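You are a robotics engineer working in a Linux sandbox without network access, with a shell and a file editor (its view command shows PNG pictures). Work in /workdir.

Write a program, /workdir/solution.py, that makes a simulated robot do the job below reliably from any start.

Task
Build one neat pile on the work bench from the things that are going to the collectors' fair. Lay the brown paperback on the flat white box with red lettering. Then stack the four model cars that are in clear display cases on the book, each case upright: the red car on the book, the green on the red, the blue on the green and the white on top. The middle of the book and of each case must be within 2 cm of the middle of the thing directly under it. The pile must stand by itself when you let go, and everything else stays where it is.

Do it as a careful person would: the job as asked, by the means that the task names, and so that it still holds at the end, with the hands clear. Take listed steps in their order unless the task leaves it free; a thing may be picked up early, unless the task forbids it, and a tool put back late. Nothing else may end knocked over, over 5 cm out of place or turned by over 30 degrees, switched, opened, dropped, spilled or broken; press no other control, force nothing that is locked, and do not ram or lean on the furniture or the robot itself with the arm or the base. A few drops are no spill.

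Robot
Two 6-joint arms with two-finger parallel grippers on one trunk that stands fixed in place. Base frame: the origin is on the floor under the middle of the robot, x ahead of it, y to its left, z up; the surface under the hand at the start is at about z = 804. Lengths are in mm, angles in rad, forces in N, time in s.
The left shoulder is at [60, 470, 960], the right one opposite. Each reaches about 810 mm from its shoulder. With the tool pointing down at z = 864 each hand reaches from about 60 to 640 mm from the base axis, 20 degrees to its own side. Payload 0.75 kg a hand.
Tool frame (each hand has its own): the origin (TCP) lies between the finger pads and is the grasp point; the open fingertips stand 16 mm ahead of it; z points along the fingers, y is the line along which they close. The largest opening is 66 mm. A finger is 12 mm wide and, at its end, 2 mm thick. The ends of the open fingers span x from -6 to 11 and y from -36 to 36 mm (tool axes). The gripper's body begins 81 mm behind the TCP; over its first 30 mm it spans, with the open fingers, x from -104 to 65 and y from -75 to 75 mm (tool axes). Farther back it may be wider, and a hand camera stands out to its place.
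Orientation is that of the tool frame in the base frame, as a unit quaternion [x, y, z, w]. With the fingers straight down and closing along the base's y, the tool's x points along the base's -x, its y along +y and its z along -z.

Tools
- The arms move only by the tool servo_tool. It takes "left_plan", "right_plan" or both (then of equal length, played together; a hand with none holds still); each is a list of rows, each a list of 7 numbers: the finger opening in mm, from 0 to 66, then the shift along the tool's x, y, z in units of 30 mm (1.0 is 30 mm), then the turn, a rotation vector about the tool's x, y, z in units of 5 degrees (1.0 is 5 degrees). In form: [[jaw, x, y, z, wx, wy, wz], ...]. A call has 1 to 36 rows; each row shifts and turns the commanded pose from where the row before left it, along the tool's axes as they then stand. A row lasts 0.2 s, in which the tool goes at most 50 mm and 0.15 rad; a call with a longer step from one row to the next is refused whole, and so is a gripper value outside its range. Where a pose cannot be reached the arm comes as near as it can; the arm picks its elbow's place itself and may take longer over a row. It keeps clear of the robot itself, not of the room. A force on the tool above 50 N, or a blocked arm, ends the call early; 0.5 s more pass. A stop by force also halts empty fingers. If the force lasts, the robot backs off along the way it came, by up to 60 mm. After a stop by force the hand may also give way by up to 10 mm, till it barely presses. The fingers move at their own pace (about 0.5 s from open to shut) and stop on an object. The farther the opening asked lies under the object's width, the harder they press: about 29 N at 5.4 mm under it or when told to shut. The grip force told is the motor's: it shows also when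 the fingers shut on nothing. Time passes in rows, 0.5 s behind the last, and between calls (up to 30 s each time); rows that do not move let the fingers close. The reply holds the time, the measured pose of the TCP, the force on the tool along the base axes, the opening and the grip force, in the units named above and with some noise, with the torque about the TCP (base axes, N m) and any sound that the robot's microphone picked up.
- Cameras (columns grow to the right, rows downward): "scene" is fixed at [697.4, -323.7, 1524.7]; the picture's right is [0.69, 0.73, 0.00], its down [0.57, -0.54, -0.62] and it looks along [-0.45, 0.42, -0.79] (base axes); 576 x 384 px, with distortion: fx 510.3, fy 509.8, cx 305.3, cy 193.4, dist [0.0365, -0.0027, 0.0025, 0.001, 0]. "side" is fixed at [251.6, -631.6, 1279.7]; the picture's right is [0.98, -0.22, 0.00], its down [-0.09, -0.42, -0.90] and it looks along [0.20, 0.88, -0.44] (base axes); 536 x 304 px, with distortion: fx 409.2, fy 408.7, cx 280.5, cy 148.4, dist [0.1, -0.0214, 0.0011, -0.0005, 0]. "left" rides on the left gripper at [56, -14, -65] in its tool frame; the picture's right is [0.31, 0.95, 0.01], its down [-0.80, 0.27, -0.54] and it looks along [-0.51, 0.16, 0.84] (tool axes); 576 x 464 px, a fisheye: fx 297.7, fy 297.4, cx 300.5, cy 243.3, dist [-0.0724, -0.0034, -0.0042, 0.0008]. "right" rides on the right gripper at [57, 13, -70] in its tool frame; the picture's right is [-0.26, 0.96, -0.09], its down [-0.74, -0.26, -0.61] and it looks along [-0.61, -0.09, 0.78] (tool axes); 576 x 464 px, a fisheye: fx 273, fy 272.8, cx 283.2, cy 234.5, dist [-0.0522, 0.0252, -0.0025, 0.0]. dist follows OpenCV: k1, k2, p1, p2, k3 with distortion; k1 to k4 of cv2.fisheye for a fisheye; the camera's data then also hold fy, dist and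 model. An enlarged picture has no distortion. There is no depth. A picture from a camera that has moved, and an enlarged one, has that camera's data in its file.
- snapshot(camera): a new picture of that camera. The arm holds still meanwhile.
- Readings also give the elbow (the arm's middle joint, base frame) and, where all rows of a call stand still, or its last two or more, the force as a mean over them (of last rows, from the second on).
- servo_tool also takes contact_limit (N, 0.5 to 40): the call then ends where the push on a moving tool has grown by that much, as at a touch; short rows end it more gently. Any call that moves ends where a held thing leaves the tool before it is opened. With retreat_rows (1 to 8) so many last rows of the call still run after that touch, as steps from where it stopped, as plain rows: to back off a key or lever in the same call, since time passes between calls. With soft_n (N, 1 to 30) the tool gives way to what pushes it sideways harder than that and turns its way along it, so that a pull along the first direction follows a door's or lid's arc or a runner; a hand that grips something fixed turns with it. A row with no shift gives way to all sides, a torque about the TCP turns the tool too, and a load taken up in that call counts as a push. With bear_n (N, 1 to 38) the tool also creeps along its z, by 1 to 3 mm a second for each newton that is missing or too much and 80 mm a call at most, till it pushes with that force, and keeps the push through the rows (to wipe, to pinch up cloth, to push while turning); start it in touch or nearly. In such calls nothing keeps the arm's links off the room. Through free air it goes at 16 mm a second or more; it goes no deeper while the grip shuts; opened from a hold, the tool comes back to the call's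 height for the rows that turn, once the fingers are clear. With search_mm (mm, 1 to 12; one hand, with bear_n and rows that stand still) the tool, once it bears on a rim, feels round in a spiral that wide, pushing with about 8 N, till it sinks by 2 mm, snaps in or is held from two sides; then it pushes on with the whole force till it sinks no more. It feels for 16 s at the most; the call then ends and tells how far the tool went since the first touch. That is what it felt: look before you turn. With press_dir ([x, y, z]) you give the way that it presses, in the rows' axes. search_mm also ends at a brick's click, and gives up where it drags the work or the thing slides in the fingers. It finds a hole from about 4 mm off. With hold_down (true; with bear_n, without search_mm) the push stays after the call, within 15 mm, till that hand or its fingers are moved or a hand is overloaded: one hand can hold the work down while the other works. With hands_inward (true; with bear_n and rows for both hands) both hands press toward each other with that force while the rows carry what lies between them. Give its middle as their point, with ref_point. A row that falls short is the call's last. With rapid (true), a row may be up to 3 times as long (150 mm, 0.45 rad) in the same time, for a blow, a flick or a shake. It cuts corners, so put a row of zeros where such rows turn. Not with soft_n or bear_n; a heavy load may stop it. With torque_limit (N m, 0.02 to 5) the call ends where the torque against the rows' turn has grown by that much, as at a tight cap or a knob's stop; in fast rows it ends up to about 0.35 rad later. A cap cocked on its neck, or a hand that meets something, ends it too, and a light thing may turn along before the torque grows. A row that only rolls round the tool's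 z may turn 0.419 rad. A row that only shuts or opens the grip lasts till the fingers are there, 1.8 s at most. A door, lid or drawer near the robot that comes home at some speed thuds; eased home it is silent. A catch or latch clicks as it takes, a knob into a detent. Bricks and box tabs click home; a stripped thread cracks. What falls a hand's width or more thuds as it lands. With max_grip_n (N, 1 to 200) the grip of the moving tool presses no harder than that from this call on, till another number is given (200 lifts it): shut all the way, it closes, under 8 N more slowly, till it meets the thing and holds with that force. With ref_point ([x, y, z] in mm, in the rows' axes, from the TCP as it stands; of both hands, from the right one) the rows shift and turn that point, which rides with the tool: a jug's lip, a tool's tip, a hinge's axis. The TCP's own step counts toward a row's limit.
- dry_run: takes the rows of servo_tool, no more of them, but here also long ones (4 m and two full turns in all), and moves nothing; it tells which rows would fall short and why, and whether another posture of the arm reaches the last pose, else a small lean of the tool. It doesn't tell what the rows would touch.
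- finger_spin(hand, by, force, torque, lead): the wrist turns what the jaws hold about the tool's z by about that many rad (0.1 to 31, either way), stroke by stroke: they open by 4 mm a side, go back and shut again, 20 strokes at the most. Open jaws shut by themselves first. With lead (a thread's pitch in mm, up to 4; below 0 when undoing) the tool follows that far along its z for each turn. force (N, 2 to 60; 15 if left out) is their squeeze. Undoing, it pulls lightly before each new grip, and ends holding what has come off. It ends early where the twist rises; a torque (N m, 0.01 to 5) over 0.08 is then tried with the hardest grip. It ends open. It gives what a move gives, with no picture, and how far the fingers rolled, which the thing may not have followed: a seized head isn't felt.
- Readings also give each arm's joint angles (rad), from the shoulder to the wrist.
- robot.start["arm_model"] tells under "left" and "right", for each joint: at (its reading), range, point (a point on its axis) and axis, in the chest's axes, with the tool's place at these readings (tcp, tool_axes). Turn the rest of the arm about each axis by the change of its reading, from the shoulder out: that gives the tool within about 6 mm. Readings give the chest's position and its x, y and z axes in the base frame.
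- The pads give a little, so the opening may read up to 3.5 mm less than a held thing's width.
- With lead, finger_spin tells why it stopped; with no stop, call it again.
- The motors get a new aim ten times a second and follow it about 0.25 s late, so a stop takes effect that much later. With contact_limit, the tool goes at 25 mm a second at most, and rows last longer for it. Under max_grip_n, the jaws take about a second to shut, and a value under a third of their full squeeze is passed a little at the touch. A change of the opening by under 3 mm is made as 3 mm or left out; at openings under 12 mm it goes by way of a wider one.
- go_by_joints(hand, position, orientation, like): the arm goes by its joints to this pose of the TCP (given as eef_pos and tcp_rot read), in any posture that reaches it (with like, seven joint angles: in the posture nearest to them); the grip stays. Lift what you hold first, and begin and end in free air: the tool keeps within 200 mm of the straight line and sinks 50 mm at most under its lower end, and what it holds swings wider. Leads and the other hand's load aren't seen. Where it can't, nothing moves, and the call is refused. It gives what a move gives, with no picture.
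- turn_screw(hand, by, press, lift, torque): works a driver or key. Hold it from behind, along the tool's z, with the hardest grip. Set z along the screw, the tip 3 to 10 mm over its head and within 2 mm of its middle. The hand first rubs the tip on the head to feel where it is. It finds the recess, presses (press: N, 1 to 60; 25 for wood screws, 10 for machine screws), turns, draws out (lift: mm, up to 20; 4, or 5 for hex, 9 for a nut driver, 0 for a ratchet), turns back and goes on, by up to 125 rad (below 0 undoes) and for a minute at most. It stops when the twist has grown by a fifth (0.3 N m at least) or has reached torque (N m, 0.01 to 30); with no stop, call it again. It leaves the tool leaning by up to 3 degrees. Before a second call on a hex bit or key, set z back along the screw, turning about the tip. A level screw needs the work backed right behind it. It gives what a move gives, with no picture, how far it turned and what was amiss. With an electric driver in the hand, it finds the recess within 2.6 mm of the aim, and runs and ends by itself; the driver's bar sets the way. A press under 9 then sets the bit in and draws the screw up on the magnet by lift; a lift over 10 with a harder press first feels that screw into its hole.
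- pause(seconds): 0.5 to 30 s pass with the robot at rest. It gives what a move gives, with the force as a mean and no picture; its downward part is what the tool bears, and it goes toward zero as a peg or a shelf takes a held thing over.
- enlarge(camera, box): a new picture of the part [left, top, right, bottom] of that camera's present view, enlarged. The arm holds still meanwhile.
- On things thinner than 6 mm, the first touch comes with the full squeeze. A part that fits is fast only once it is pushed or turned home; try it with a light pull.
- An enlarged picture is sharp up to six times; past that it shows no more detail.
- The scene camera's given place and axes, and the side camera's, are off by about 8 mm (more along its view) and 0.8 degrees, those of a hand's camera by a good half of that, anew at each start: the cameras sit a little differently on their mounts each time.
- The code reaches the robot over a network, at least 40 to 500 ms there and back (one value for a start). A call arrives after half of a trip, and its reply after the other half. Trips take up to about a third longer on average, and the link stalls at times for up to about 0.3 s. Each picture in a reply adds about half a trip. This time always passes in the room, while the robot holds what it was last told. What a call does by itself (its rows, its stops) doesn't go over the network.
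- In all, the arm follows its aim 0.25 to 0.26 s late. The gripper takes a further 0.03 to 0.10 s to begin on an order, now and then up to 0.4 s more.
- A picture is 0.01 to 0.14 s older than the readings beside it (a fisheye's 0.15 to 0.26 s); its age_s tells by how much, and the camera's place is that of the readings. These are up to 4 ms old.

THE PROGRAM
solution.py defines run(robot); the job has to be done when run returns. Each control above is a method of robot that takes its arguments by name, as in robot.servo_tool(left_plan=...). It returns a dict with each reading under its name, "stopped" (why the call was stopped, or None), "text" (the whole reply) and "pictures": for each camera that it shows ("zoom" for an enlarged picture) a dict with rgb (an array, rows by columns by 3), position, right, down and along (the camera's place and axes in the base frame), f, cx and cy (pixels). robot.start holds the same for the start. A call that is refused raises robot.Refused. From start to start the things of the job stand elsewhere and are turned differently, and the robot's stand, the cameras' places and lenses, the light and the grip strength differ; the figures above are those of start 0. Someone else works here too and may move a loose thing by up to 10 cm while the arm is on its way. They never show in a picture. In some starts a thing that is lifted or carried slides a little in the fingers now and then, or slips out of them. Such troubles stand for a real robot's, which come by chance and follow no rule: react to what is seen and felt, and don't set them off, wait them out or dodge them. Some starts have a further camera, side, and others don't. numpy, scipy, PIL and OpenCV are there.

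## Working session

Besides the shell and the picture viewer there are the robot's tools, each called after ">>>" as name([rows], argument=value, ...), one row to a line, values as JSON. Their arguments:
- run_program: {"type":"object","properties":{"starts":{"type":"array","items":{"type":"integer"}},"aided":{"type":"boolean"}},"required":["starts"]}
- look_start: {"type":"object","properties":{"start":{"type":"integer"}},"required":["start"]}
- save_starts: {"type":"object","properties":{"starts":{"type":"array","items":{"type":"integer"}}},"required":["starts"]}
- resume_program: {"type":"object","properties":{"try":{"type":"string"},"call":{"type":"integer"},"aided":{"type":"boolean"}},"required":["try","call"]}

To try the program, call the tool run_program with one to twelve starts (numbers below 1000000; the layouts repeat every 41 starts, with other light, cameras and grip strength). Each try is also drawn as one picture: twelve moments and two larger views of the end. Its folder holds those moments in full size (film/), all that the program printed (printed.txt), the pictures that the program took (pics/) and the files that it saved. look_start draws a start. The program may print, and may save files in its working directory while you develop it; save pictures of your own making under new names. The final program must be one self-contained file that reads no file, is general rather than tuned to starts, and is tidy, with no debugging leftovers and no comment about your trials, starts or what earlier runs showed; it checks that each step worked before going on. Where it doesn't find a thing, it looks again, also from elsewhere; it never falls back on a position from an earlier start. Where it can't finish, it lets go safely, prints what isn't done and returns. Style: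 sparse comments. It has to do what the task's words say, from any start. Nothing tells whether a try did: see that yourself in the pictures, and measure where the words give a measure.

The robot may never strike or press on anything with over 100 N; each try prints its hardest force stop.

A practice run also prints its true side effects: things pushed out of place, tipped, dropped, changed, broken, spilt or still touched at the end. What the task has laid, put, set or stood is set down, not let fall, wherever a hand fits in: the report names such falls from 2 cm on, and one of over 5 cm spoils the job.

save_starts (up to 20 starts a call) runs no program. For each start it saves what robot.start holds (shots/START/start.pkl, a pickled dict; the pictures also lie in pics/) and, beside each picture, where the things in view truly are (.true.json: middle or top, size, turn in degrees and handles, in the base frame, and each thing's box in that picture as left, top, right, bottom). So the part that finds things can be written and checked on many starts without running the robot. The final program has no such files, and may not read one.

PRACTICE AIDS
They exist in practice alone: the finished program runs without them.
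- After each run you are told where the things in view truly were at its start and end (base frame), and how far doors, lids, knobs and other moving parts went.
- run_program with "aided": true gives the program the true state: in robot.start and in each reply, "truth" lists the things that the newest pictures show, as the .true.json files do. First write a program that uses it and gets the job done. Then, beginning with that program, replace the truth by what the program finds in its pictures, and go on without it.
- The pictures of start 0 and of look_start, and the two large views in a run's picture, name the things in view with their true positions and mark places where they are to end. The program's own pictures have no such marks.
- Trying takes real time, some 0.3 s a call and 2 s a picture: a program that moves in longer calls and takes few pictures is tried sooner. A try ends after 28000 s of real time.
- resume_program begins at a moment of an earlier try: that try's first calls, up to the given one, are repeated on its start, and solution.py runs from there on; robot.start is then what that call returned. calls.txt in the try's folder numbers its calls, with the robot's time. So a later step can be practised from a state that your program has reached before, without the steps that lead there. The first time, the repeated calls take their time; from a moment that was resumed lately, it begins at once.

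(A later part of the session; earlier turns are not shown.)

>>> run_program(starts=[301,407,512,623,734,845])

```text
start 301: the program ran to its end; ended at 626 s after 353 calls; force stops 0; side effects: none; picture: runs/039_start301/film.png
truly, at the start (base frame, mm): paperback middle [456.0, 303.0, 863.0], turned -86.0 degrees; document box middle [365.0, -50.0, 813.0], turned 83.0 degrees; cased model car middle [489.0, 130.0, 822.0], turned 14.0 degrees; cased model car middle [577.0, -43.0, 822.0], turned 13.0 degrees; cased model car middle [326.0, -184.0, 822.0], turned -81.0 degrees; cased model car middle [452.0, -85.0, 822.0], turned -94.0 degrees; parts box middle [456.0, 302.0, 825.0], turned -86.0 degrees; paint jar cap middle [629.0, -112.0, 839.0], turned -110.0 degrees; paint jar middle [629.0, -112.0, 815.0], turned -110.0 degrees; dull van body shell middle [594.0, 135.0, 812.0], turned -69.0 degrees; paint jar cap middle [666.0, -171.0, 839.0], turned -130.0 degrees; flat rechargeable battery middle [625.0, -240.0, 806.0], turned 5.0 degrees; paint jar middle [666.0, -171.0, 815.0], turned -130.0 degrees; dull fastback body shell middle [612.0, 239.0, 807.0], turned -78.0 degrees; paint jar cap middle [698.0, -84.0, 839.0], turned -125.0 degrees; paint jar middle [698.0, -84.0, 815.0], turned -125.0 degrees
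truly, at the end (base frame, mm): paperback middle [365.0, -48.0, 839.0], turned -164.0 degrees; document box middle [365.0, -50.0, 813.0], turned 83.0 degrees; cased model car middle [367.0, -50.0, 874.0], turned -96.0 degrees; cased model car middle [371.0, -47.0, 921.0], turned 83.0 degrees; cased model car middle [370.0, -48.0, 968.0], turned -97.0 degrees; cased model car middle [372.0, -46.0, 1015.0], turned -97.0 degrees; parts box middle [456.0, 302.0, 825.0], turned -86.0 degrees; rebuilt sedan middle [564.0, 422.0, 809.0], turned -49.0 degrees; front wheels middle [579.0, 404.0, 816.0], turned to -0.0 degrees (shut 0.0, open 360.0); resin window mould middle [570.0, -378.0, 805.0], turned -69.0 degrees
truly, parts that move: front wheels turns from 0 (shut) to 360 (open) degrees: -0 at the start, -0 to -0 on the way, -0 at the end; press lever turns from 0 (shut) to 85 (open) degrees: -0 at the start, -0 to -0 on the way, -0 at the end; rear wheels turns from 0 (shut) to 360 (open) degrees: -0 at the start, -0 to -0 on the way, -0 at the end; rear wheels turns from 0 (shut) to 360 (open) degrees: -0 at the start, -0 to -0 on the way, -0 at the end; front wheels turns from 0 (shut) to 360 (open) degrees: -0 at the start, -0 to -0 on the way, -0 at the end; front wheels turns from 0 (shut) to 360 (open) degrees: -0 at the start, -0 to -0 on the way, -0 at the end; rear wheels turns from 0 (shut) to 360 (open) degrees: -0 at the start, -0 to -0 on the way, -0 at the end

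start 407: the program ran to its end; ended at 459 s after 320 calls; force stops 0; side effects: none; picture: runs/039_start407/film.png
truly, at the start (base frame, mm): paperback middle [426.0, 215.0, 865.0], turned 92.0 degrees; document box middle [281.0, 162.0, 822.0], turned -148.0 degrees; cased model car middle [502.0, 126.0, 831.0], turned 10.0 degrees; cased model car middle [482.0, -83.0, 831.0], turned 18.0 degrees; cased model car middle [294.0, -55.0, 831.0], turned -80.0 degrees; cased model car middle [417.0, -228.0, 831.0], turned -108.0 degrees; parts box middle [406.0, 301.0, 831.0], turned -88.0 degrees; paint jar cap middle [591.0, -107.0, 847.0], turned -80.0 degrees; paint jar middle [591.0, -107.0, 824.0], turned -80.0 degrees; dull fastback body shell middle [524.0, 293.0, 816.0], turned -121.0 degrees; dull van body shell middle [608.0, 222.0, 821.0], turned -91.0 degrees; flat rechargeable battery middle [568.0, -282.0, 814.0], turned 5.0 degrees; paint jar cap middle [656.0, -58.0, 847.0], turned -120.0 degrees; front wheels middle [471.0, 408.0, 824.0], turned to -0.0 degrees (shut 0.0, open 360.0); flat rechargeable battery middle [631.0, -201.0, 814.0], turned 39.0 degrees; paint jar cap middle [667.0, -117.0, 847.0], turned -29.0 degrees
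truly, at the end (base frame, mm): paperback middle [279.0, 164.0, 848.0], turned -50.0 degrees; document box middle [281.0, 162.0, 822.0], turned -148.0 degrees; cased model car middle [280.0, 163.0, 882.0], turned -58.0 degrees; cased model car middle [281.0, 163.0, 929.0], turned 124.0 degrees; cased model car middle [279.0, 159.0, 976.0], turned -59.0 degrees; cased model car middle [278.0, 162.0, 1023.0], turned -90.0 degrees; parts box middle [407.0, 301.0, 831.0], turned -88.0 degrees; front wheels middle [471.0, 408.0, 824.0], turned to -0.0 degrees (shut 0.0, open 360.0); rear wheels middle [484.0, 452.0, 824.0], turned to -0.0 degrees (shut 0.0, open 360.0); rebuilt sedan middle [477.0, 430.0, 818.0], turned -107.0 degrees; resin window mould middle [521.0, -423.0, 814.0], turned -118.0 degrees; resin window mould middle [529.0, -508.0, 814.0], turned -36.0 degrees; dull fastback body shell middle [524.0, 293.0, 816.0], turned -121.0 degrees; scrap sedan middle [512.0, 706.0, 818.0], turned -98.0 degrees
truly, parts that move: front wheels turns from 0 (shut) to 360 (open) degrees: -0 at the start, -0 to -0 on the way, -0 at the end; rear wheels turns from 0 (shut) to 360 (open) degrees: -0 at the start, -0 to -0 on the way, -0 at the end; press lever turns from 0 (shut) to 85 (open) degrees: -0 at the start, -0 to -0 on the way, -0 at the end; front wheels turns from 0 (shut) to 360 (open) degrees: -0 at the start, -0 to -0 on the way, -0 at the end; front wheels turns from 0 (shut) to 360 (open) degrees: -0 at the start, -0 to -0 on the way, -0 at the end; buffer switch turns from -12 (shut) to 12 (open) degrees: -12 at the start, -12 to -12 on the way, -12 at the end; sealer switch turns from -12 (shut) to 12 (open) degrees: -12 at the start, -12 to -12 on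 the way, -12 at the end; battery contact spring slides from 0 (shut) to 2 (open) mm: -0 at the start, -0 to -0 on the way, -0 at the end

start 512: the program ran to its end; ended at 410 s after 318 calls; force stops 0; side effects: none; picture: runs/039_start512/film.png
truly, at the start (base frame, mm): paperback middle [441.0, 279.0, 871.0], turned -89.0 degrees; document box middle [302.0, 189.0, 824.0], turned -157.0 degrees; cased model car middle [524.0, 168.0, 832.0], turned -5.0 degrees; cased model car middle [432.0, 12.0, 832.0], turned 19.0 degrees; cased model car middle [292.0, -134.0, 832.0], turned -86.0 degrees; cased model car middle [528.0, -213.0, 832.0], turned -92.0 degrees; parts box middle [441.0, 278.0, 834.0], turned -89.0 degrees; dull fastback body shell middle [540.0, 271.0, 817.0], turned -94.0 degrees; front wheels middle [529.0, 371.0, 826.0], turned to -0.0 degrees (shut 0.0, open 360.0); rebuilt sedan middle [529.0, 395.0, 820.0], turned -90.0 degrees; rear wheels middle [529.0, 418.0, 826.0], turned to -0.0 degrees (shut 0.0, open 360.0); paint jar cap middle [563.0, -115.0, 849.0], turned -100.0 degrees; paint jar middle [563.0, -115.0, 826.0], turned -100.0 degrees; dull van body shell middle [637.0, 140.0, 822.0], turned -134.0 degrees; window tray middle [661.0, 397.0, 819.0], turned -44.0 degrees
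truly, at the end (base frame, mm): paperback middle [306.0, 183.0, 849.0], turned 113.0 degrees; document box middle [302.0, 189.0, 823.0], turned -157.0 degrees; cased model car middle [307.0, 181.0, 884.0], turned 111.0 degrees; cased model car middle [309.0, 180.0, 931.0], turned -68.0 degrees; cased model car middle [308.0, 176.0, 978.0], turned -68.0 degrees; cased model car middle [309.0, 176.0, 1025.0], turned -68.0 degrees; parts box middle [441.0, 278.0, 834.0], turned -89.0 degrees; rear wheels middle [529.0, 418.0, 826.0], turned to -0.0 degrees (shut 0.0, open 360.0); rebuilt sedan middle [529.0, 395.0, 820.0], turned -90.0 degrees; front wheels middle [529.0, 371.0, 826.0], turned to -0.0 degrees (shut 0.0, open 360.0); flat rechargeable battery middle [545.0, -356.0, 816.0], turned -4.0 degrees; resin window mould middle [570.0, -450.0, 816.0], turned -89.0 degrees; resin window mould middle [571.0, -520.0, 816.0], turned -79.0 degrees
truly, parts that move: front wheels turns from 0 (shut) to 360 (open) degrees: -0 at the start, -0 to -0 on the way, -0 at the end; rear wheels turns from 0 (shut) to 360 (open) degrees: -0 at the start, -0 to -0 on the way, -0 at the end; front wheels turns from 0 (shut) to 360 (open) degrees: -0 at the start, -0 to -0 on the way, -0 at the end; rear wheels turns from 0 (shut) to 360 (open) degrees: -0 at the start, -0 to -0 on the way, -0 at the end; front wheels turns from 0 (shut) to 360 (open) degrees: -0 at the start, -0 to -0 on the way, -0 at the end; rear wheels turns from 0 (shut) to 360 (open) degrees: -0 at the start, -0 to -0 on the way, -0 at the end; press lever turns from 0 (shut) to 85 (open) degrees: -0 at the start, -0 to -0 on the way, -0 at the end; battery contact spring slides from 0 (shut) to 2 (open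) mm: -0 at the start, -0 to -0 on the way, -0 at the end

start 623: the program ran to its end; ended at 535 s after 369 calls; force stops 0; side effects: none; picture: runs/039_start623/film.png
truly, at the start (base frame, mm): paperback middle [456.0, 144.0, 851.0], turned 88.0 degrees; document box middle [312.0, 100.0, 818.0], turned -37.0 degrees; cased model car middle [464.0, 15.0, 826.0], turned -5.0 degrees; cased model car middle [587.0, 7.0, 826.0], turned -11.0 degrees; cased model car middle [331.0, -131.0, 826.0], turned -84.0 degrees; cased model car middle [524.0, -257.0, 826.0], turned -77.0 degrees; paint jar cap middle [592.0, -203.0, 843.0], turned -82.0 degrees; paint jar middle [592.0, -203.0, 820.0], turned -82.0 degrees; paint jar cap middle [641.0, -97.0, 843.0], turned -41.0 degrees; flat rechargeable battery middle [615.0, -288.0, 810.0], turned 3.0 degrees; parts box middle [459.0, 234.0, 830.0], turned -92.0 degrees; paint jar middle [641.0, -97.0, 820.0], turned -41.0 degrees; paint jar cap middle [697.0, -233.0, 843.0], turned -24.0 degrees; flat rechargeable battery middle [599.0, -401.0, 810.0], turned 5.0 degrees; flat rechargeable battery middle [633.0, -362.0, 810.0], turned -6.0 degrees; paint jar middle [697.0, -233.0, 820.0], turned -24.0 degrees
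truly, at the end (base frame, mm): paperback middle [313.0, 101.0, 843.0], turned 62.0 degrees; document box middle [312.0, 100.0, 817.0], turned -37.0 degrees; cased model car middle [314.0, 99.0, 878.0], turned -98.0 degrees; cased model car middle [314.0, 97.0, 925.0], turned -97.0 degrees; cased model car middle [315.0, 98.0, 972.0], turned -98.0 degrees; cased model car middle [317.0, 99.0, 1019.0], turned 81.0 degrees; resin window mould middle [525.0, -476.0, 810.0], turned -77.0 degrees; parts box middle [460.0, 234.0, 830.0], turned -91.0 degrees; resin window mould middle [553.0, -570.0, 810.0], turned -82.0 degrees
truly, parts that move: rear wheels turns from 0 (shut) to 360 (open) degrees: -0 at the start, -0 to -0 on the way, -0 at the end; front wheels turns from 0 (shut) to 360 (open) degrees: -0 at the start, -0 to -0 on the way, -0 at the end; front wheels turns from 0 (shut) to 360 (open) degrees: -0 at the start, -0 to -0 on the way, -0 at the end; press lever turns from 0 (shut) to 85 (open) degrees: -0 at the start, -0 to -0 on the way, -0 at the end; press ram slides from 0 (shut) to 52 (open) mm: 0 at the start, 0 to 0 on the way, 0 at the end; rear wheels turns from 0 (shut) to 360 (open) degrees: -0 at the start, -0 to -0 on the way, -0 at the end; rear wheels turns from 0 (shut) to 360 (open) degrees: -0 at the start, -0 to -0 on the way, -0 at the end; front wheels turns from 0 (shut) to 360 (open) degrees: -0 at the start, -0 to -0 on the way, -0 at the end
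Looking again: the book is not properly held.

start 734: the program ran to its end; ended at 374 s after 274 calls; force stops 0; side effects: none; picture: runs/039_start734/film.png
truly, at the start (base frame, mm): paperback middle [451.0, 256.0, 867.0], turned -92.0 degrees; document box middle [311.0, -21.0, 817.0], turned 97.0 degrees; cased model car middle [418.0, 104.0, 826.0], turned -11.0 degrees; cased model car middle [549.0, -91.0, 826.0], turned 16.0 degrees; cased model car middle [369.0, -297.0, 826.0], turned -93.0 degrees; cased model car middle [490.0, -239.0, 826.0], turned -95.0 degrees; parts box middle [451.0, 255.0, 829.0], turned -92.0 degrees; paint jar cap middle [567.0, -183.0, 842.0], turned -67.0 degrees; paint jar middle [567.0, -183.0, 819.0], turned -67.0 degrees; flat rechargeable battery middle [562.0, -287.0, 809.0], turned 5.0 degrees; dull fastback body shell middle [578.0, 215.0, 811.0], turned -62.0 degrees; dull van body shell middle [589.0, 19.0, 816.0], turned -157.0 degrees; flat rechargeable battery middle [590.0, -340.0, 809.0], turned -1.0 degrees; paint jar cap middle [667.0, -218.0, 842.0], turned -22.0 degrees; paint jar cap middle [673.0, -156.0, 842.0], turned -111.0 degrees
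truly, at the end (base frame, mm): paperback middle [310.0, -16.0, 843.0], turned -109.0 degrees; document box middle [311.0, -21.0, 817.0], turned 97.0 degrees; cased model car middle [312.0, -16.0, 877.0], turned 97.0 degrees; cased model car middle [313.0, -16.0, 924.0], turned 98.0 degrees; cased model car middle [314.0, -16.0, 971.0], turned -82.0 degrees; cased model car middle [314.0, -17.0, 1018.0], turned -82.0 degrees; parts box middle [451.0, 255.0, 829.0], turned -92.0 degrees; rebuilt sedan middle [546.0, 395.0, 813.0], turned -98.0 degrees; charged rechargeable battery middle [580.0, -425.0, 809.0], turned -4.0 degrees
truly, parts that move: front wheels turns from 0 (shut) to 360 (open) degrees: -0 at the start, -0 to -0 on the way, -0 at the end; rear wheels turns from 0 (shut) to 360 (open) degrees: -0 at the start, -0 to -0 on the way, -0 at the end; press lever turns from 0 (shut) to 85 (open) degrees: -0 at the start, -0 to -0 on the way, -0 at the end; front wheels turns from 0 (shut) to 360 (open) degrees: -0 at the start, -0 to -0 on the way, -0 at the end; rear wheels turns from 0 (shut) to 360 (open) degrees: -0 at the start, -0 to -0 on the way, -0 at the end; front wheels turns from 0 (shut) to 360 (open) degrees: -0 at the start, -0 to -0 on the way, -0 at the end; rear wheels turns from 0 (shut) to 360 (open) degrees: -0 at the start, -0 to -0 on the way, -0 at the end; battery contact spring slides from 0 (shut) to 2 (open) mm: -0 at the start, -0 to -0 on the way, -0 at the end

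start 845: the program ran to its end; ended at 366 s after 290 calls; force stops 0; side effects: none; picture: runs/039_start845/film.png
truly, at the start (base frame, mm): paperback middle [426.0, 275.0, 865.0], turned -88.0 degrees; document box middle [340.0, -37.0, 821.0], turned 135.0 degrees; cased model car middle [506.0, 48.0, 830.0], turned -9.0 degrees; cased model car middle [503.0, -142.0, 830.0], turned -6.0 degrees; cased model car middle [353.0, -265.0, 830.0], turned -85.0 degrees; cased model car middle [455.0, -307.0, 830.0], turned -92.0 degrees; parts box middle [426.0, 274.0, 830.0], turned -88.0 degrees; dull fastback body shell middle [530.0, 284.0, 815.0], turned -104.0 degrees; flat rechargeable battery middle [554.0, -261.0, 814.0], turned -34.0 degrees; dull van body shell middle [623.0, 171.0, 820.0], turned -142.0 degrees; paint jar cap middle [616.0, -174.0, 847.0], turned -82.0 degrees; paint jar cap middle [647.0, -42.0, 847.0], turned -137.0 degrees
truly, at the end (base frame, mm): paperback middle [336.0, -35.0, 847.0], turned -6.0 degrees; document box middle [340.0, -37.0, 821.0], turned 135.0 degrees; cased model car middle [334.0, -34.0, 881.0], turned -45.0 degrees; cased model car middle [332.0, -36.0, 928.0], turned -45.0 degrees; cased model car middle [335.0, -34.0, 975.0], turned -46.0 degrees; cased model car middle [335.0, -36.0, 1022.0], turned -46.0 degrees; parts box middle [426.0, 274.0, 830.0], turned -88.0 degrees; rebuilt sedan middle [505.0, 408.0, 818.0], turned -125.0 degrees; resin window mould middle [544.0, -469.0, 813.0], turned -133.0 degrees; dull fastback body shell middle [530.0, 284.0, 815.0], turned -104.0 degrees; rebuilt coupe middle [587.0, 530.0, 817.0], turned -84.0 degrees
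truly, parts that move: front wheels turns from 0 (shut) to 360 (open) degrees: -0 at the start, -0 to -0 on the way, -0 at the end; rear wheels turns from 0 (shut) to 360 (open) degrees: -0 at the start, -0 to -0 on the way, -0 at the end; front wheels turns from 0 (shut) to 360 (open) degrees: -0 at the start, -0 to -0 on the way, -0 at the end; rear wheels turns from 0 (shut) to 360 (open) degrees: -0 at the start, -0 to -0 on the way, -0 at the end; front wheels turns from 0 (shut) to 360 (open) degrees: -0 at the start, -0 to -0 on the way, -0 at the end; rear wheels turns from 0 (shut) to 360 (open) degrees: -0 at the start, -0 to -0 on the way, -0 at the end; buffer switch turns from -12 (shut) to 12 (open) degrees: -12 at the start, -12 to -12 on the way, -12 at the end; battery contact spring slides from 0 (shut) to 2 (open) mm: -0 at the start, -0 to -0 on the way, -0 at the end
```

```bash
cd /workdir && cat dev/end.py; python dev/end.py 039_301 039_407 039_512 039_623 039_734 039_845; head -3 runs/039_start623/calls.txt | cut -c1-300; grep -n -i "thud\|left the\|stopped\|sound" runs/039_start623/calls.txt | cut -c1-200 | head
```

```text
import sys
from PIL import Image
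ims=[Image.open('/workdir/runs/'+r.replace('_','_start')+'/film.png').crop((0,600,1280,1000)) for r in sys.argv[1:]]
o=Image.new('RGB',(1280,400*len(ims)))
for i,m in enumerate(ims): o.paste(m,(0,400*i))
o.resize((960,300*len(ims))).save('/workdir/view/a.png')
1 2.2 s go_by_joints
2 4.0 s go_by_joints
3 4.1 s enlarge
```

View /workdir/view/a.png

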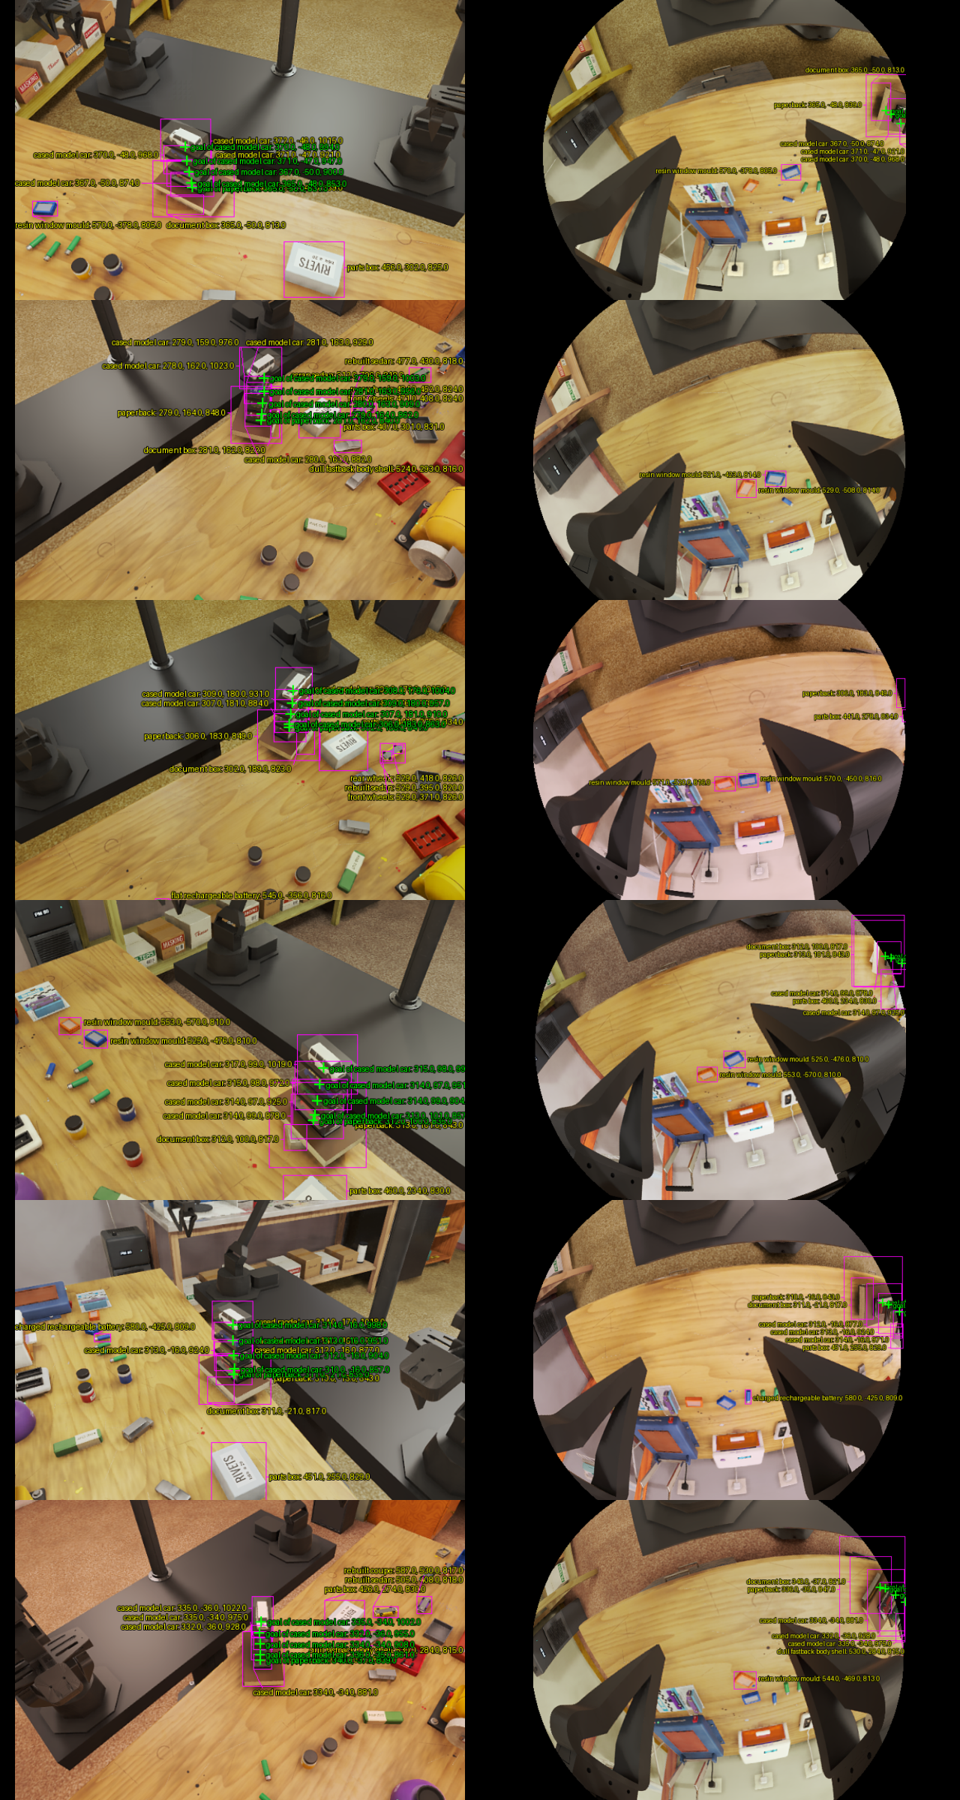

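View /workdir/runs/039_start623/film.png

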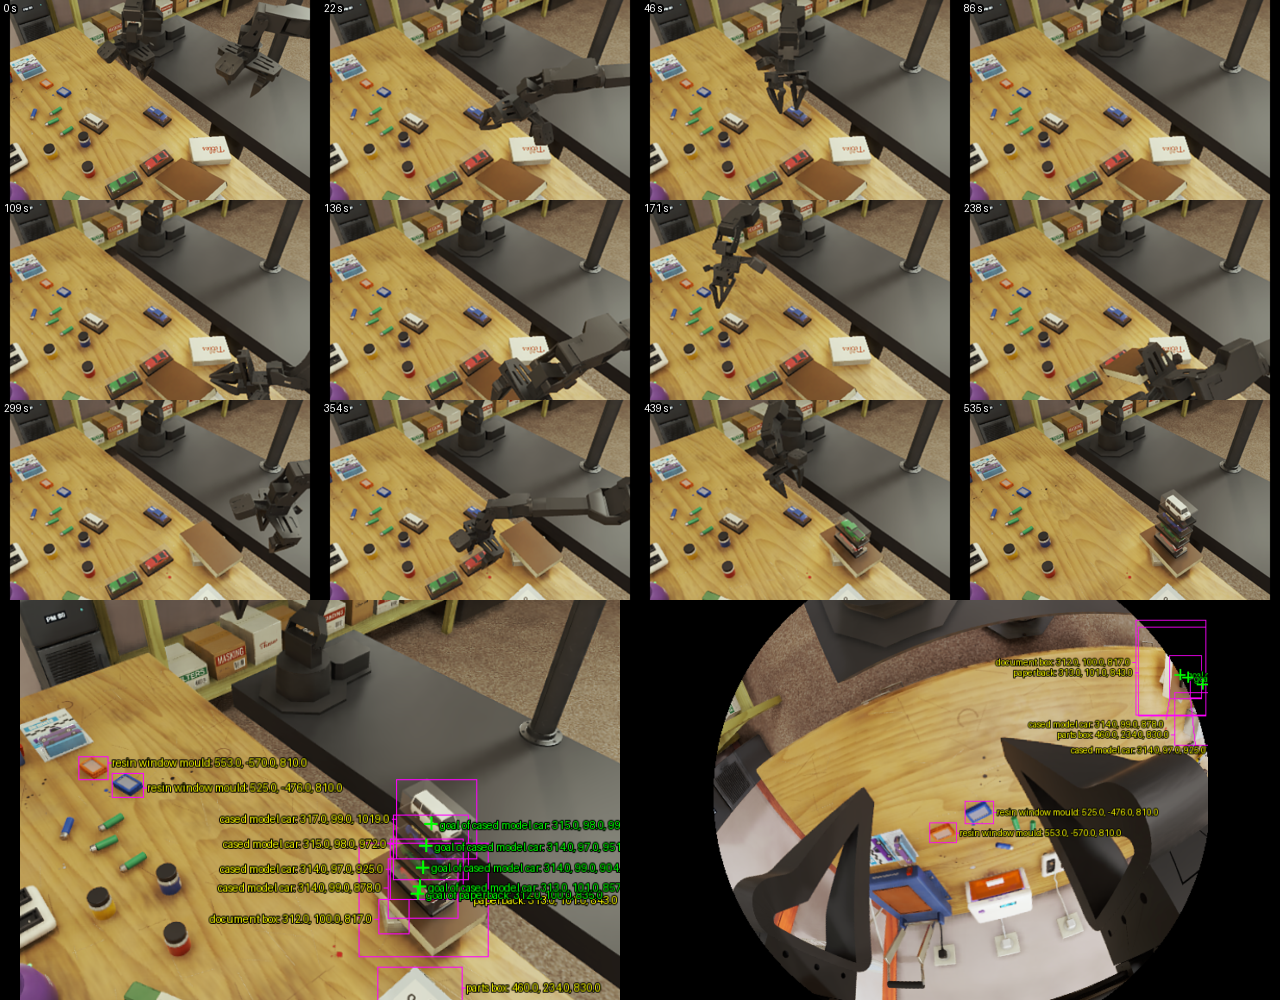

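```bash
cd /workdir && awk '$2>98 && $2<130' runs/039_start623/calls.txt | tr '\n' ';'; echo; ls runs/039_start623/pics | grep png | sed -n 18,40p | tr '\n' ' '
```

```text
56 98.1 s pause;57 98.3 s snapshot;58 99.9 s servo_tool;59 101.2 s servo_tool;60 102.9 s servo_tool;61 104.6 s servo_tool;62 105.8 s pause;63 106.0 s snapshot;64 108.8 s servo_tool;65 110.1 s servo_tool;66 113.4 s servo_tool;67 114.6 s pause;68 114.8 s snapshot;69 116.6 s servo_tool;70 117.5 s servo_tool;71 119.3 s go_by_joints;72 121.0 s go_by_joints;73 122.7 s go_by_joints;74 122.9 s enlarge;75 123.2 s enlarge;76 123.5 s enlarge;77 123.8 s enlarge;78 124.1 s enlarge;79 125.8 s go_by_joints;80 127.0 s pause;81 127.1 s snapshot;82 128.9 s go_by_joints;
042_right.png 046_right.png 050_right.png 053_right.png 061_left.png 062_zoom.png 066_left.png 070_left.png 077_left.png 084_left.png 091_zoom.png 092_zoom.png 093_zoom.png 094_zoom.png 095_zoom.png 098_left.png 103_left.png 108_left.png 116_left.png 120_left.png 124_left.png 128_right.png 133_right.png 
```

>>> run_program(starts=[956,1067,1178,1289,1390,1481])

```text
start 956: the program ran to its end; ended at 626 s after 421 calls; force stops 0; side effects: none; picture: runs/040_start956/film.png
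truly, at the start (base frame, mm): paperback middle [445.0, 233.0, 855.0], turned 97.0 degrees; document box middle [373.0, 108.0, 807.0], turned -29.0 degrees; cased model car middle [518.0, 139.0, 815.0], turned 21.0 degrees; cased model car middle [477.0, -31.0, 815.0], turned 5.0 degrees; cased model car middle [419.0, -276.0, 815.0], turned -84.0 degrees; cased model car middle [594.0, -283.0, 815.0], turned -90.0 degrees; scrap sedan middle [507.0, 733.0, 803.0], turned -93.0 degrees; scrap coupe middle [535.0, 837.0, 802.0], turned -77.0 degrees; rear wheels middle [579.0, 651.0, 807.0], turned to -0.0 degrees (shut 0.0, open 360.0); rear wheels middle [513.0, 520.0, 809.0], turned to -0.0 degrees (shut 0.0, open 360.0); torn mould middle [469.0, 936.0, 799.0], turned -95.0 degrees; rebuilt coupe middle [592.0, 632.0, 802.0], turned -55.0 degrees; rebuilt sedan middle [530.0, 504.0, 803.0], turned -43.0 degrees; front wheels middle [605.0, 613.0, 807.0], turned to -0.0 degrees (shut 0.0, open 360.0); front wheels middle [548.0, 488.0, 809.0], turned to -0.0 degrees (shut 0.0, open 360.0); scrap tray middle [592.0, 950.0, 806.0], turned 7.0 degrees
truly, at the end (base frame, mm): paperback middle [370.0, 92.0, 833.0], turned 74.0 degrees; document box middle [373.0, 108.0, 807.0], turned -29.0 degrees; cased model car middle [371.0, 94.0, 867.0], turned -29.0 degrees; cased model car middle [372.0, 92.0, 914.0], turned -29.0 degrees; cased model car middle [373.0, 91.0, 961.0], turned -30.0 degrees; cased model car middle [374.0, 91.0, 1008.0], turned -30.0 degrees; parts box middle [434.0, 322.0, 819.0], turned -84.0 degrees; rebuilt sedan middle [530.0, 504.0, 803.0], turned -43.0 degrees; front wheels middle [548.0, 488.0, 809.0], turned to -0.0 degrees (shut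 0.0, open 360.0)
truly, parts that move: rear wheels turns from 0 (shut) to 360 (open) degrees: -0 at the start, -0 to -0 on the way, -0 at the end; rear wheels turns from 0 (shut) to 360 (open) degrees: -0 at the start, -0 to -0 on the way, -0 at the end; front wheels turns from 0 (shut) to 360 (open) degrees: -0 at the start, -0 to -0 on the way, -0 at the end; front wheels turns from 0 (shut) to 360 (open) degrees: -0 at the start, -0 to -0 on the way, -0 at the end; rear wheels turns from 0 (shut) to 360 (open) degrees: -0 at the start, -0 to -0 on the way, -0 at the end; front wheels turns from 0 (shut) to 360 (open) degrees: -0 at the start, -0 to -0 on the way, -0 at the end; buffer switch turns from -12 (shut) to 12 (open) degrees: -12 at the start, -12 to -12 on the way, -12 at the end; sealer switch turns from -12 (shut) to 12 (open) degrees: -12 at the start, -12 to -12 on the way, -12 at the end

start 1067: the program ran to its end; ended at 263 s after 217 calls; force stops 0; side effects: none; picture: runs/040_start1067/film.png
truly, at the start (base frame, mm): paperback middle [478.0, 105.0, 838.0], turned 86.0 degrees; document box middle [332.0, 105.0, 814.0], turned 22.0 degrees; cased model car middle [494.0, -14.0, 822.0], turned 5.0 degrees; cased model car middle [564.0, -76.0, 822.0], turned -3.0 degrees; cased model car middle [380.0, -314.0, 822.0], turned -110.0 degrees; cased model car middle [425.0, -171.0, 822.0], turned -102.0 degrees; flat rechargeable battery middle [548.0, -315.0, 806.0], turned -30.0 degrees; paint jar cap middle [595.0, -194.0, 839.0], turned -121.0 degrees; paint jar middle [595.0, -194.0, 816.0], turned -121.0 degrees; scrap sedan middle [640.0, 611.0, 810.0], turned -105.0 degrees; paint jar cap middle [655.0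, -183.0, 839.0], turned -143.0 degrees; flat rechargeable battery middle [601.0, -379.0, 806.0], turned -4.0 degrees; paint jar middle [655.0, -183.0, 816.0], turned -143.0 degrees; torn mould middle [642.0, 818.0, 806.0], turned -107.0 degrees; scrap coupe middle [688.0, 708.0, 809.0], turned -89.0 degrees; paint jar cap middle [705.0, -240.0, 839.0], turned -85.0 degrees
truly, at the end (base frame, mm): paperback middle [478.0, 105.0, 838.0], turned 86.0 degrees; document box middle [332.0, 105.0, 814.0], turned 22.0 degrees; cased model car middle [494.0, -14.0, 822.0], turned 5.0 degrees; cased model car middle [564.0, -76.0, 822.0], turned -3.0 degrees; cased model car middle [380.0, -314.0, 822.0], turned -110.0 degrees; cased model car middle [425.0, -171.0, 822.0], turned -102.0 degrees; charged rechargeable battery middle [551.0, -454.0, 806.0], turned -24.0 degrees; resin window mould middle [544.0, -585.0, 806.0], turned -85.0 degrees; parts box middle [488.0, 222.0, 824.0], turned -95.0 degrees
truly, parts that move: front wheels turns from 0 (shut) to 360 (open) degrees: -0 at the start, -0 to -0 on the way, -0 at the end; rear wheels turns from 0 (shut) to 360 (open) degrees: -0 at the start, -0 to -0 on the way, -0 at the end; front wheels turns from 0 (shut) to 360 (open) degrees: -0 at the start, -0 to -0 on the way, -0 at the end; rear wheels turns from 0 (shut) to 360 (open) degrees: -0 at the start, -0 to -0 on the way, -0 at the end; front wheels turns from 0 (shut) to 360 (open) degrees: -0 at the start, -0 to -0 on the way, -0 at the end; rear wheels turns from 0 (shut) to 360 (open) degrees: -0 at the start, -0 to -0 on the way, -0 at the end; battery contact spring slides from 0 (shut) to 2 (open) mm: -0 at the start, -0 to -0 on the way, -0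 at the end; press lever turns from 0 (shut) to 85 (open) degrees: -0 at the start, -0 to -0 on the way, -0 at the end
Looking again: not found: blue.
Looking again: not found: blue.
Looking again: not found: blue.
Looking again: not found: blue.
Not done (not found: blue). Not on the pile: book, red, green, blue, white

start 1178: the program ran to its end; ended at 529 s after 354 calls; force stops 0; side effects: none; picture: runs/040_start1178/film.png
truly, at the start (base frame, mm): paperback middle [471.0, 246.0, 870.0], turned -94.0 degrees; document box middle [322.0, 12.0, 820.0], turned 61.0 degrees; cased model car middle [532.0, 105.0, 828.0], turned -2.0 degrees; cased model car middle [565.0, 28.0, 828.0], turned 12.0 degrees; cased model car middle [311.0, -257.0, 828.0], turned -94.0 degrees; cased model car middle [426.0, -99.0, 828.0], turned -82.0 degrees; parts box middle [471.0, 245.0, 832.0], turned -94.0 degrees; dull fastback body shell middle [600.0, 238.0, 813.0], turned -119.0 degrees; dull van body shell middle [643.0, 115.0, 819.0], turned -70.0 degrees; paint jar cap middle [605.0, -163.0, 845.0], turned -47.0 degrees; wheel axle middle [681.0, 198.0, 813.0], turned -118.0 degrees; wheel axle middle [689.0, 208.0, 813.0], turned -118.0 degrees; paint jar middle [605.0, -163.0, 822.0], turned -47.0 degrees; paint jar cap middle [645.0, -111.0, 845.0], turned -86.0 degrees; axle tray middle [696.0, 225.0, 815.0], turned -118.0 degrees; wheel axle middle [696.0, 227.0, 813.0], turned -118.0 degrees
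truly, at the end (base frame, mm): paperback middle [325.0, 16.0, 846.0], turned -158.0 degrees; document box middle [323.0, 13.0, 820.0], turned 61.0 degrees; cased model car middle [326.0, 16.0, 880.0], turned -119.0 degrees; cased model car middle [327.0, 15.0, 927.0], turned 61.0 degrees; cased model car middle [329.0, 16.0, 974.0], turned -119.0 degrees; cased model car middle [330.0, 16.0, 1021.0], turned -120.0 degrees; resin window mould middle [535.0, -492.0, 812.0], turned -94.0 degrees; resin window mould middle [529.0, -562.0, 812.0], turned -84.0 degrees; parts box middle [471.0, 245.0, 832.0], turned -94.0 degrees; flat rechargeable battery middle [539.0, -348.0, 812.0], turned -15.0 degrees
truly, parts that move: rear wheels turns from 0 (shut) to 360 (open) degrees: -0 at the start, -0 to -0 on the way, -0 at the end; front wheels turns from 0 (shut) to 360 (open) degrees: -0 at the start, -0 to -0 on the way, -0 at the end; rear wheels turns from 0 (shut) to 360 (open) degrees: -0 at the start, -0 to -0 on the way, -0 at the end; front wheels turns from 0 (shut) to 360 (open) degrees: -0 at the start, -0 to -0 on the way, -0 at the end; rear wheels turns from 0 (shut) to 360 (open) degrees: -0 at the start, -0 to -0 on the way, -0 at the end; front wheels turns from 0 (shut) to 360 (open) degrees: -0 at the start, -0 to -0 on the way, -0 at the end; battery contact spring slides from 0 (shut) to 2 (open) mm: -0 at the start, -0 to -0 on the way, -0 at the end; drill feed lever turns from 0 (shut) to 62 (open) degrees: -0 at the start, -0 to -0 on the way, -0 at the end
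Looking again: the red is not where it should be.

start 1289: the program ran to its end; ended at 775 s after 476 calls; force stops 0; side effects: none; picture: runs/040_start1289/film.png
truly, at the start (base frame, mm): paperback middle [454.0, 313.0, 856.0], turned -85.0 degrees; document box middle [342.0, 54.0, 808.0], turned 129.0 degrees; cased model car middle [517.0, 207.0, 816.0], turned 18.0 degrees; cased model car middle [637.0, 104.0, 816.0], turned 18.0 degrees; cased model car middle [369.0, -119.0, 816.0], turned -86.0 degrees; cased model car middle [474.0, -25.0, 816.0], turned -69.0 degrees; parts box middle [454.0, 312.0, 819.0], turned -85.0 degrees; dull fastback body shell middle [580.0, 328.0, 801.0], turned -47.0 degrees; dull van body shell middle [631.0, 218.0, 807.0], turned -86.0 degrees; rebuilt sedan middle [526.0, 430.0, 804.0], turned -86.0 degrees
truly, at the end (base frame, mm): paperback middle [340.0, 56.0, 834.0], turned -48.0 degrees; document box middle [342.0, 54.0, 808.0], turned 129.0 degrees; cased model car middle [341.0, 57.0, 868.0], turned 128.0 degrees; cased model car middle [340.0, 55.0, 915.0], turned -52.0 degrees; cased model car middle [344.0, 53.0, 962.0], turned -51.0 degrees; cased model car middle [346.0, 50.0, 1009.0], turned -51.0 degrees; parts box middle [454.0, 312.0, 819.0], turned -85.0 degrees; rebuilt sedan middle [526.0, 430.0, 804.0], turned -86.0 degrees
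truly, parts that move: rear wheels turns from 0 (shut) to 360 (open) degrees: -0 at the start, -0 to -0 on the way, -0 at the end; front wheels turns from 0 (shut) to 360 (open) degrees: -0 at the start, -0 to -0 on the way, -0 at the end; rear wheels turns from 0 (shut) to 360 (open) degrees: -0 at the start, -0 to -0 on the way, -0 at the end; rear wheels turns from 0 (shut) to 360 (open) degrees: -0 at the start, -0 to -0 on the way, -0 at the end; front wheels turns from 0 (shut) to 360 (open) degrees: -0 at the start, -0 to -0 on the way, -0 at the end; front wheels turns from 0 (shut) to 360 (open) degrees: -0 at the start, -0 to -0 on the way, -0 at the end; sealer switch turns from -12 (shut) to 12 (open) degrees: -12 at the start, -12 to -12 on the way, -12 at the end; battery contact spring slides from 0 (shut) to 2 (open) mm: -0 at the start, -0 to -0 on the way, -0 at the end
Looking again: the red is not where it should be.
Looking again: a move was stopped: stopped in row 10 (left hand): the held thing left the tool; the commanded pose is now the measured one.

start 1390: the program ran to its end; ended at 349 s after 275 calls; force stops 0; side effects: none; picture: runs/040_start1390/film.png
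truly, at the start (base frame, mm): paperback middle [451.0, 256.0, 867.0], turned -92.0 degrees; document box middle [311.0, -21.0, 817.0], turned 97.0 degrees; cased model car middle [418.0, 104.0, 826.0], turned -11.0 degrees; cased model car middle [549.0, -91.0, 826.0], turned 16.0 degrees; cased model car middle [369.0, -297.0, 826.0], turned -93.0 degrees; cased model car middle [490.0, -239.0, 826.0], turned -95.0 degrees; paint jar cap middle [567.0, -183.0, 842.0], turned -67.0 degrees; paint jar middle [567.0, -183.0, 819.0], turned -67.0 degrees; parts box middle [451.0, 255.0, 829.0], turned -92.0 degrees; flat rechargeable battery middle [562.0, -287.0, 809.0], turned 5.0 degrees; flat rechargeable battery middle [590.0, -340.0, 809.0], turned -1.0 degrees; dull van body shell middle [589.0, 19.0, 816.0], turned -157.0 degrees; paint jar cap middle [667.0, -218.0, 842.0], turned -22.0 degrees; flat rechargeable battery middle [589.0, -380.0, 809.0], turned 5.0 degrees; dull fastback body shell middle [578.0, 215.0, 811.0], turned -62.0 degrees; paint jar cap middle [673.0, -156.0, 842.0], turned -111.0 degrees
truly, at the end (base frame, mm): paperback middle [311.0, -23.0, 843.0], turned 56.0 degrees; document box middle [311.0, -21.0, 817.0], turned 97.0 degrees; cased model car middle [311.0, -23.0, 878.0], turned 98.0 degrees; cased model car middle [311.0, -22.0, 925.0], turned 98.0 degrees; cased model car middle [310.0, -22.0, 972.0], turned -82.0 degrees; cased model car middle [310.0, -21.0, 1019.0], turned -82.0 degrees; parts box middle [451.0, 255.0, 829.0], turned -92.0 degrees; rear wheels middle [549.0, 418.0, 819.0], turned to -0.0 degrees (shut 0.0, open 360.0); front wheels middle [543.0, 372.0, 819.0], turned to -0.0 degrees (shut 0.0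, open 360.0); rebuilt sedan middle [546.0, 395.0, 813.0], turned -98.0 degrees; charged rechargeable battery middle [580.0, -425.0, 809.0], turned -4.0 degrees
truly, parts that move: rear wheels turns from 0 (shut) to 360 (open) degrees: -0 at the start, -0 to -0 on the way, -0 at the end; front wheels turns from 0 (shut) to 360 (open) degrees: -0 at the start, -0 to -0 on the way, -0 at the end; front wheels turns from 0 (shut) to 360 (open) degrees: -0 at the start, -0 to -0 on the way, -0 at the end; rear wheels turns from 0 (shut) to 360 (open) degrees: -0 at the start, -0 to -0 on the way, -0 at the end; front wheels turns from 0 (shut) to 360 (open) degrees: -0 at the start, -0 to -0 on the way, -0 at the end; rear wheels turns from 0 (shut) to 360 (open) degrees: -0 at the start, -0 to -0 on the way, -0 at the end; battery contact spring slides from 0 (shut) to 2 (open) mm: -0 at the start, -0 to -0 on the way, -0 at the end; press lever turns from 0 (shut) to 85 (open) degrees: -0 at the start, -0 to -0 on the way, -0 at the end

start 1481: the program ran to its end; ended at 412 s after 336 calls; force stops 0; side effects: none; picture: runs/040_start1481/film.png
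truly, at the start (base frame, mm): paperback middle [567.0, 146.0, 871.0], turned 173.0 degrees; document box middle [362.0, 4.0, 823.0], turned -76.0 degrees; cased model car middle [607.0, 50.0, 832.0], turned -12.0 degrees; cased model car middle [500.0, -53.0, 832.0], turned -17.0 degrees; cased model car middle [317.0, -175.0, 832.0], turned -89.0 degrees; cased model car middle [529.0, -166.0, 832.0], turned -115.0 degrees; paint jar cap middle [616.0, -197.0, 848.0], turned -98.0 degrees; paint jar middle [616.0, -197.0, 825.0], turned -98.0 degrees; flat rechargeable battery middle [573.0, -312.0, 815.0], turned -7.0 degrees; paint jar cap middle [635.0, -262.0, 848.0], turned -53.0 degrees; paint jar middle [635.0, -262.0, 825.0], turned -53.0 degrees; flat rechargeable battery middle [610.0, -353.0, 815.0], turned -6.0 degrees; scrap sedan middle [684.0, 635.0, 819.0], turned -107.0 degrees; paint jar cap middle [720.0, -173.0, 848.0], turned -103.0 degrees; flat rechargeable battery middle [592.0, -412.0, 815.0], turned -23.0 degrees; paint jar middle [720.0, -173.0, 825.0], turned -103.0 degrees
truly, at the end (base frame, mm): paperback middle [363.0, 1.0, 849.0], turned 113.0 degrees; document box middle [362.0, 5.0, 823.0], turned -76.0 degrees; cased model car middle [364.0, 0.0, 883.0], turned -78.0 degrees; cased model car middle [364.0, 0.0, 930.0], turned 103.0 degrees; cased model car middle [363.0, 3.0, 977.0], turned -78.0 degrees; cased model car middle [364.0, 4.0, 1024.0], turned -78.0 degrees; resin window mould middle [518.0, -569.0, 815.0], turned -49.0 degrees; resin window mould middle [550.0, -464.0, 815.0], turned -65.0 degrees; parts box middle [519.0, 252.0, 835.0], turned -97.0 degrees
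truly, parts that move: front wheels turns from 0 (shut) to 360 (open) degrees: -0 at the start, -0 to -0 on the way, -0 at the end; rear wheels turns from 0 (shut) to 360 (open) degrees: -0 at the start, -0 to -0 on the way, -0 at the end; rear wheels turns from 0 (shut) to 360 (open) degrees: -0 at the start, -0 to -0 on the way, -0 at the end; front wheels turns from 0 (shut) to 360 (open) degrees: -0 at the start, -0 to -0 on the way, -0 at the end; front wheels turns from 0 (shut) to 360 (open) degrees: -0 at the start, -0 to -0 on the way, -0 at the end; rear wheels turns from 0 (shut) to 360 (open) degrees: -0 at the start, -0 to -0 on the way, -0 at the end; battery contact spring slides from 0 (shut) to 2 (open) mm: -0 at the start, -0 to -0 on the way, -0 at the end; buffer switch turns from -12 (shut) to 12 (open) degrees: -12 at the start, -12 to -12 on the way, -12 at the end
```

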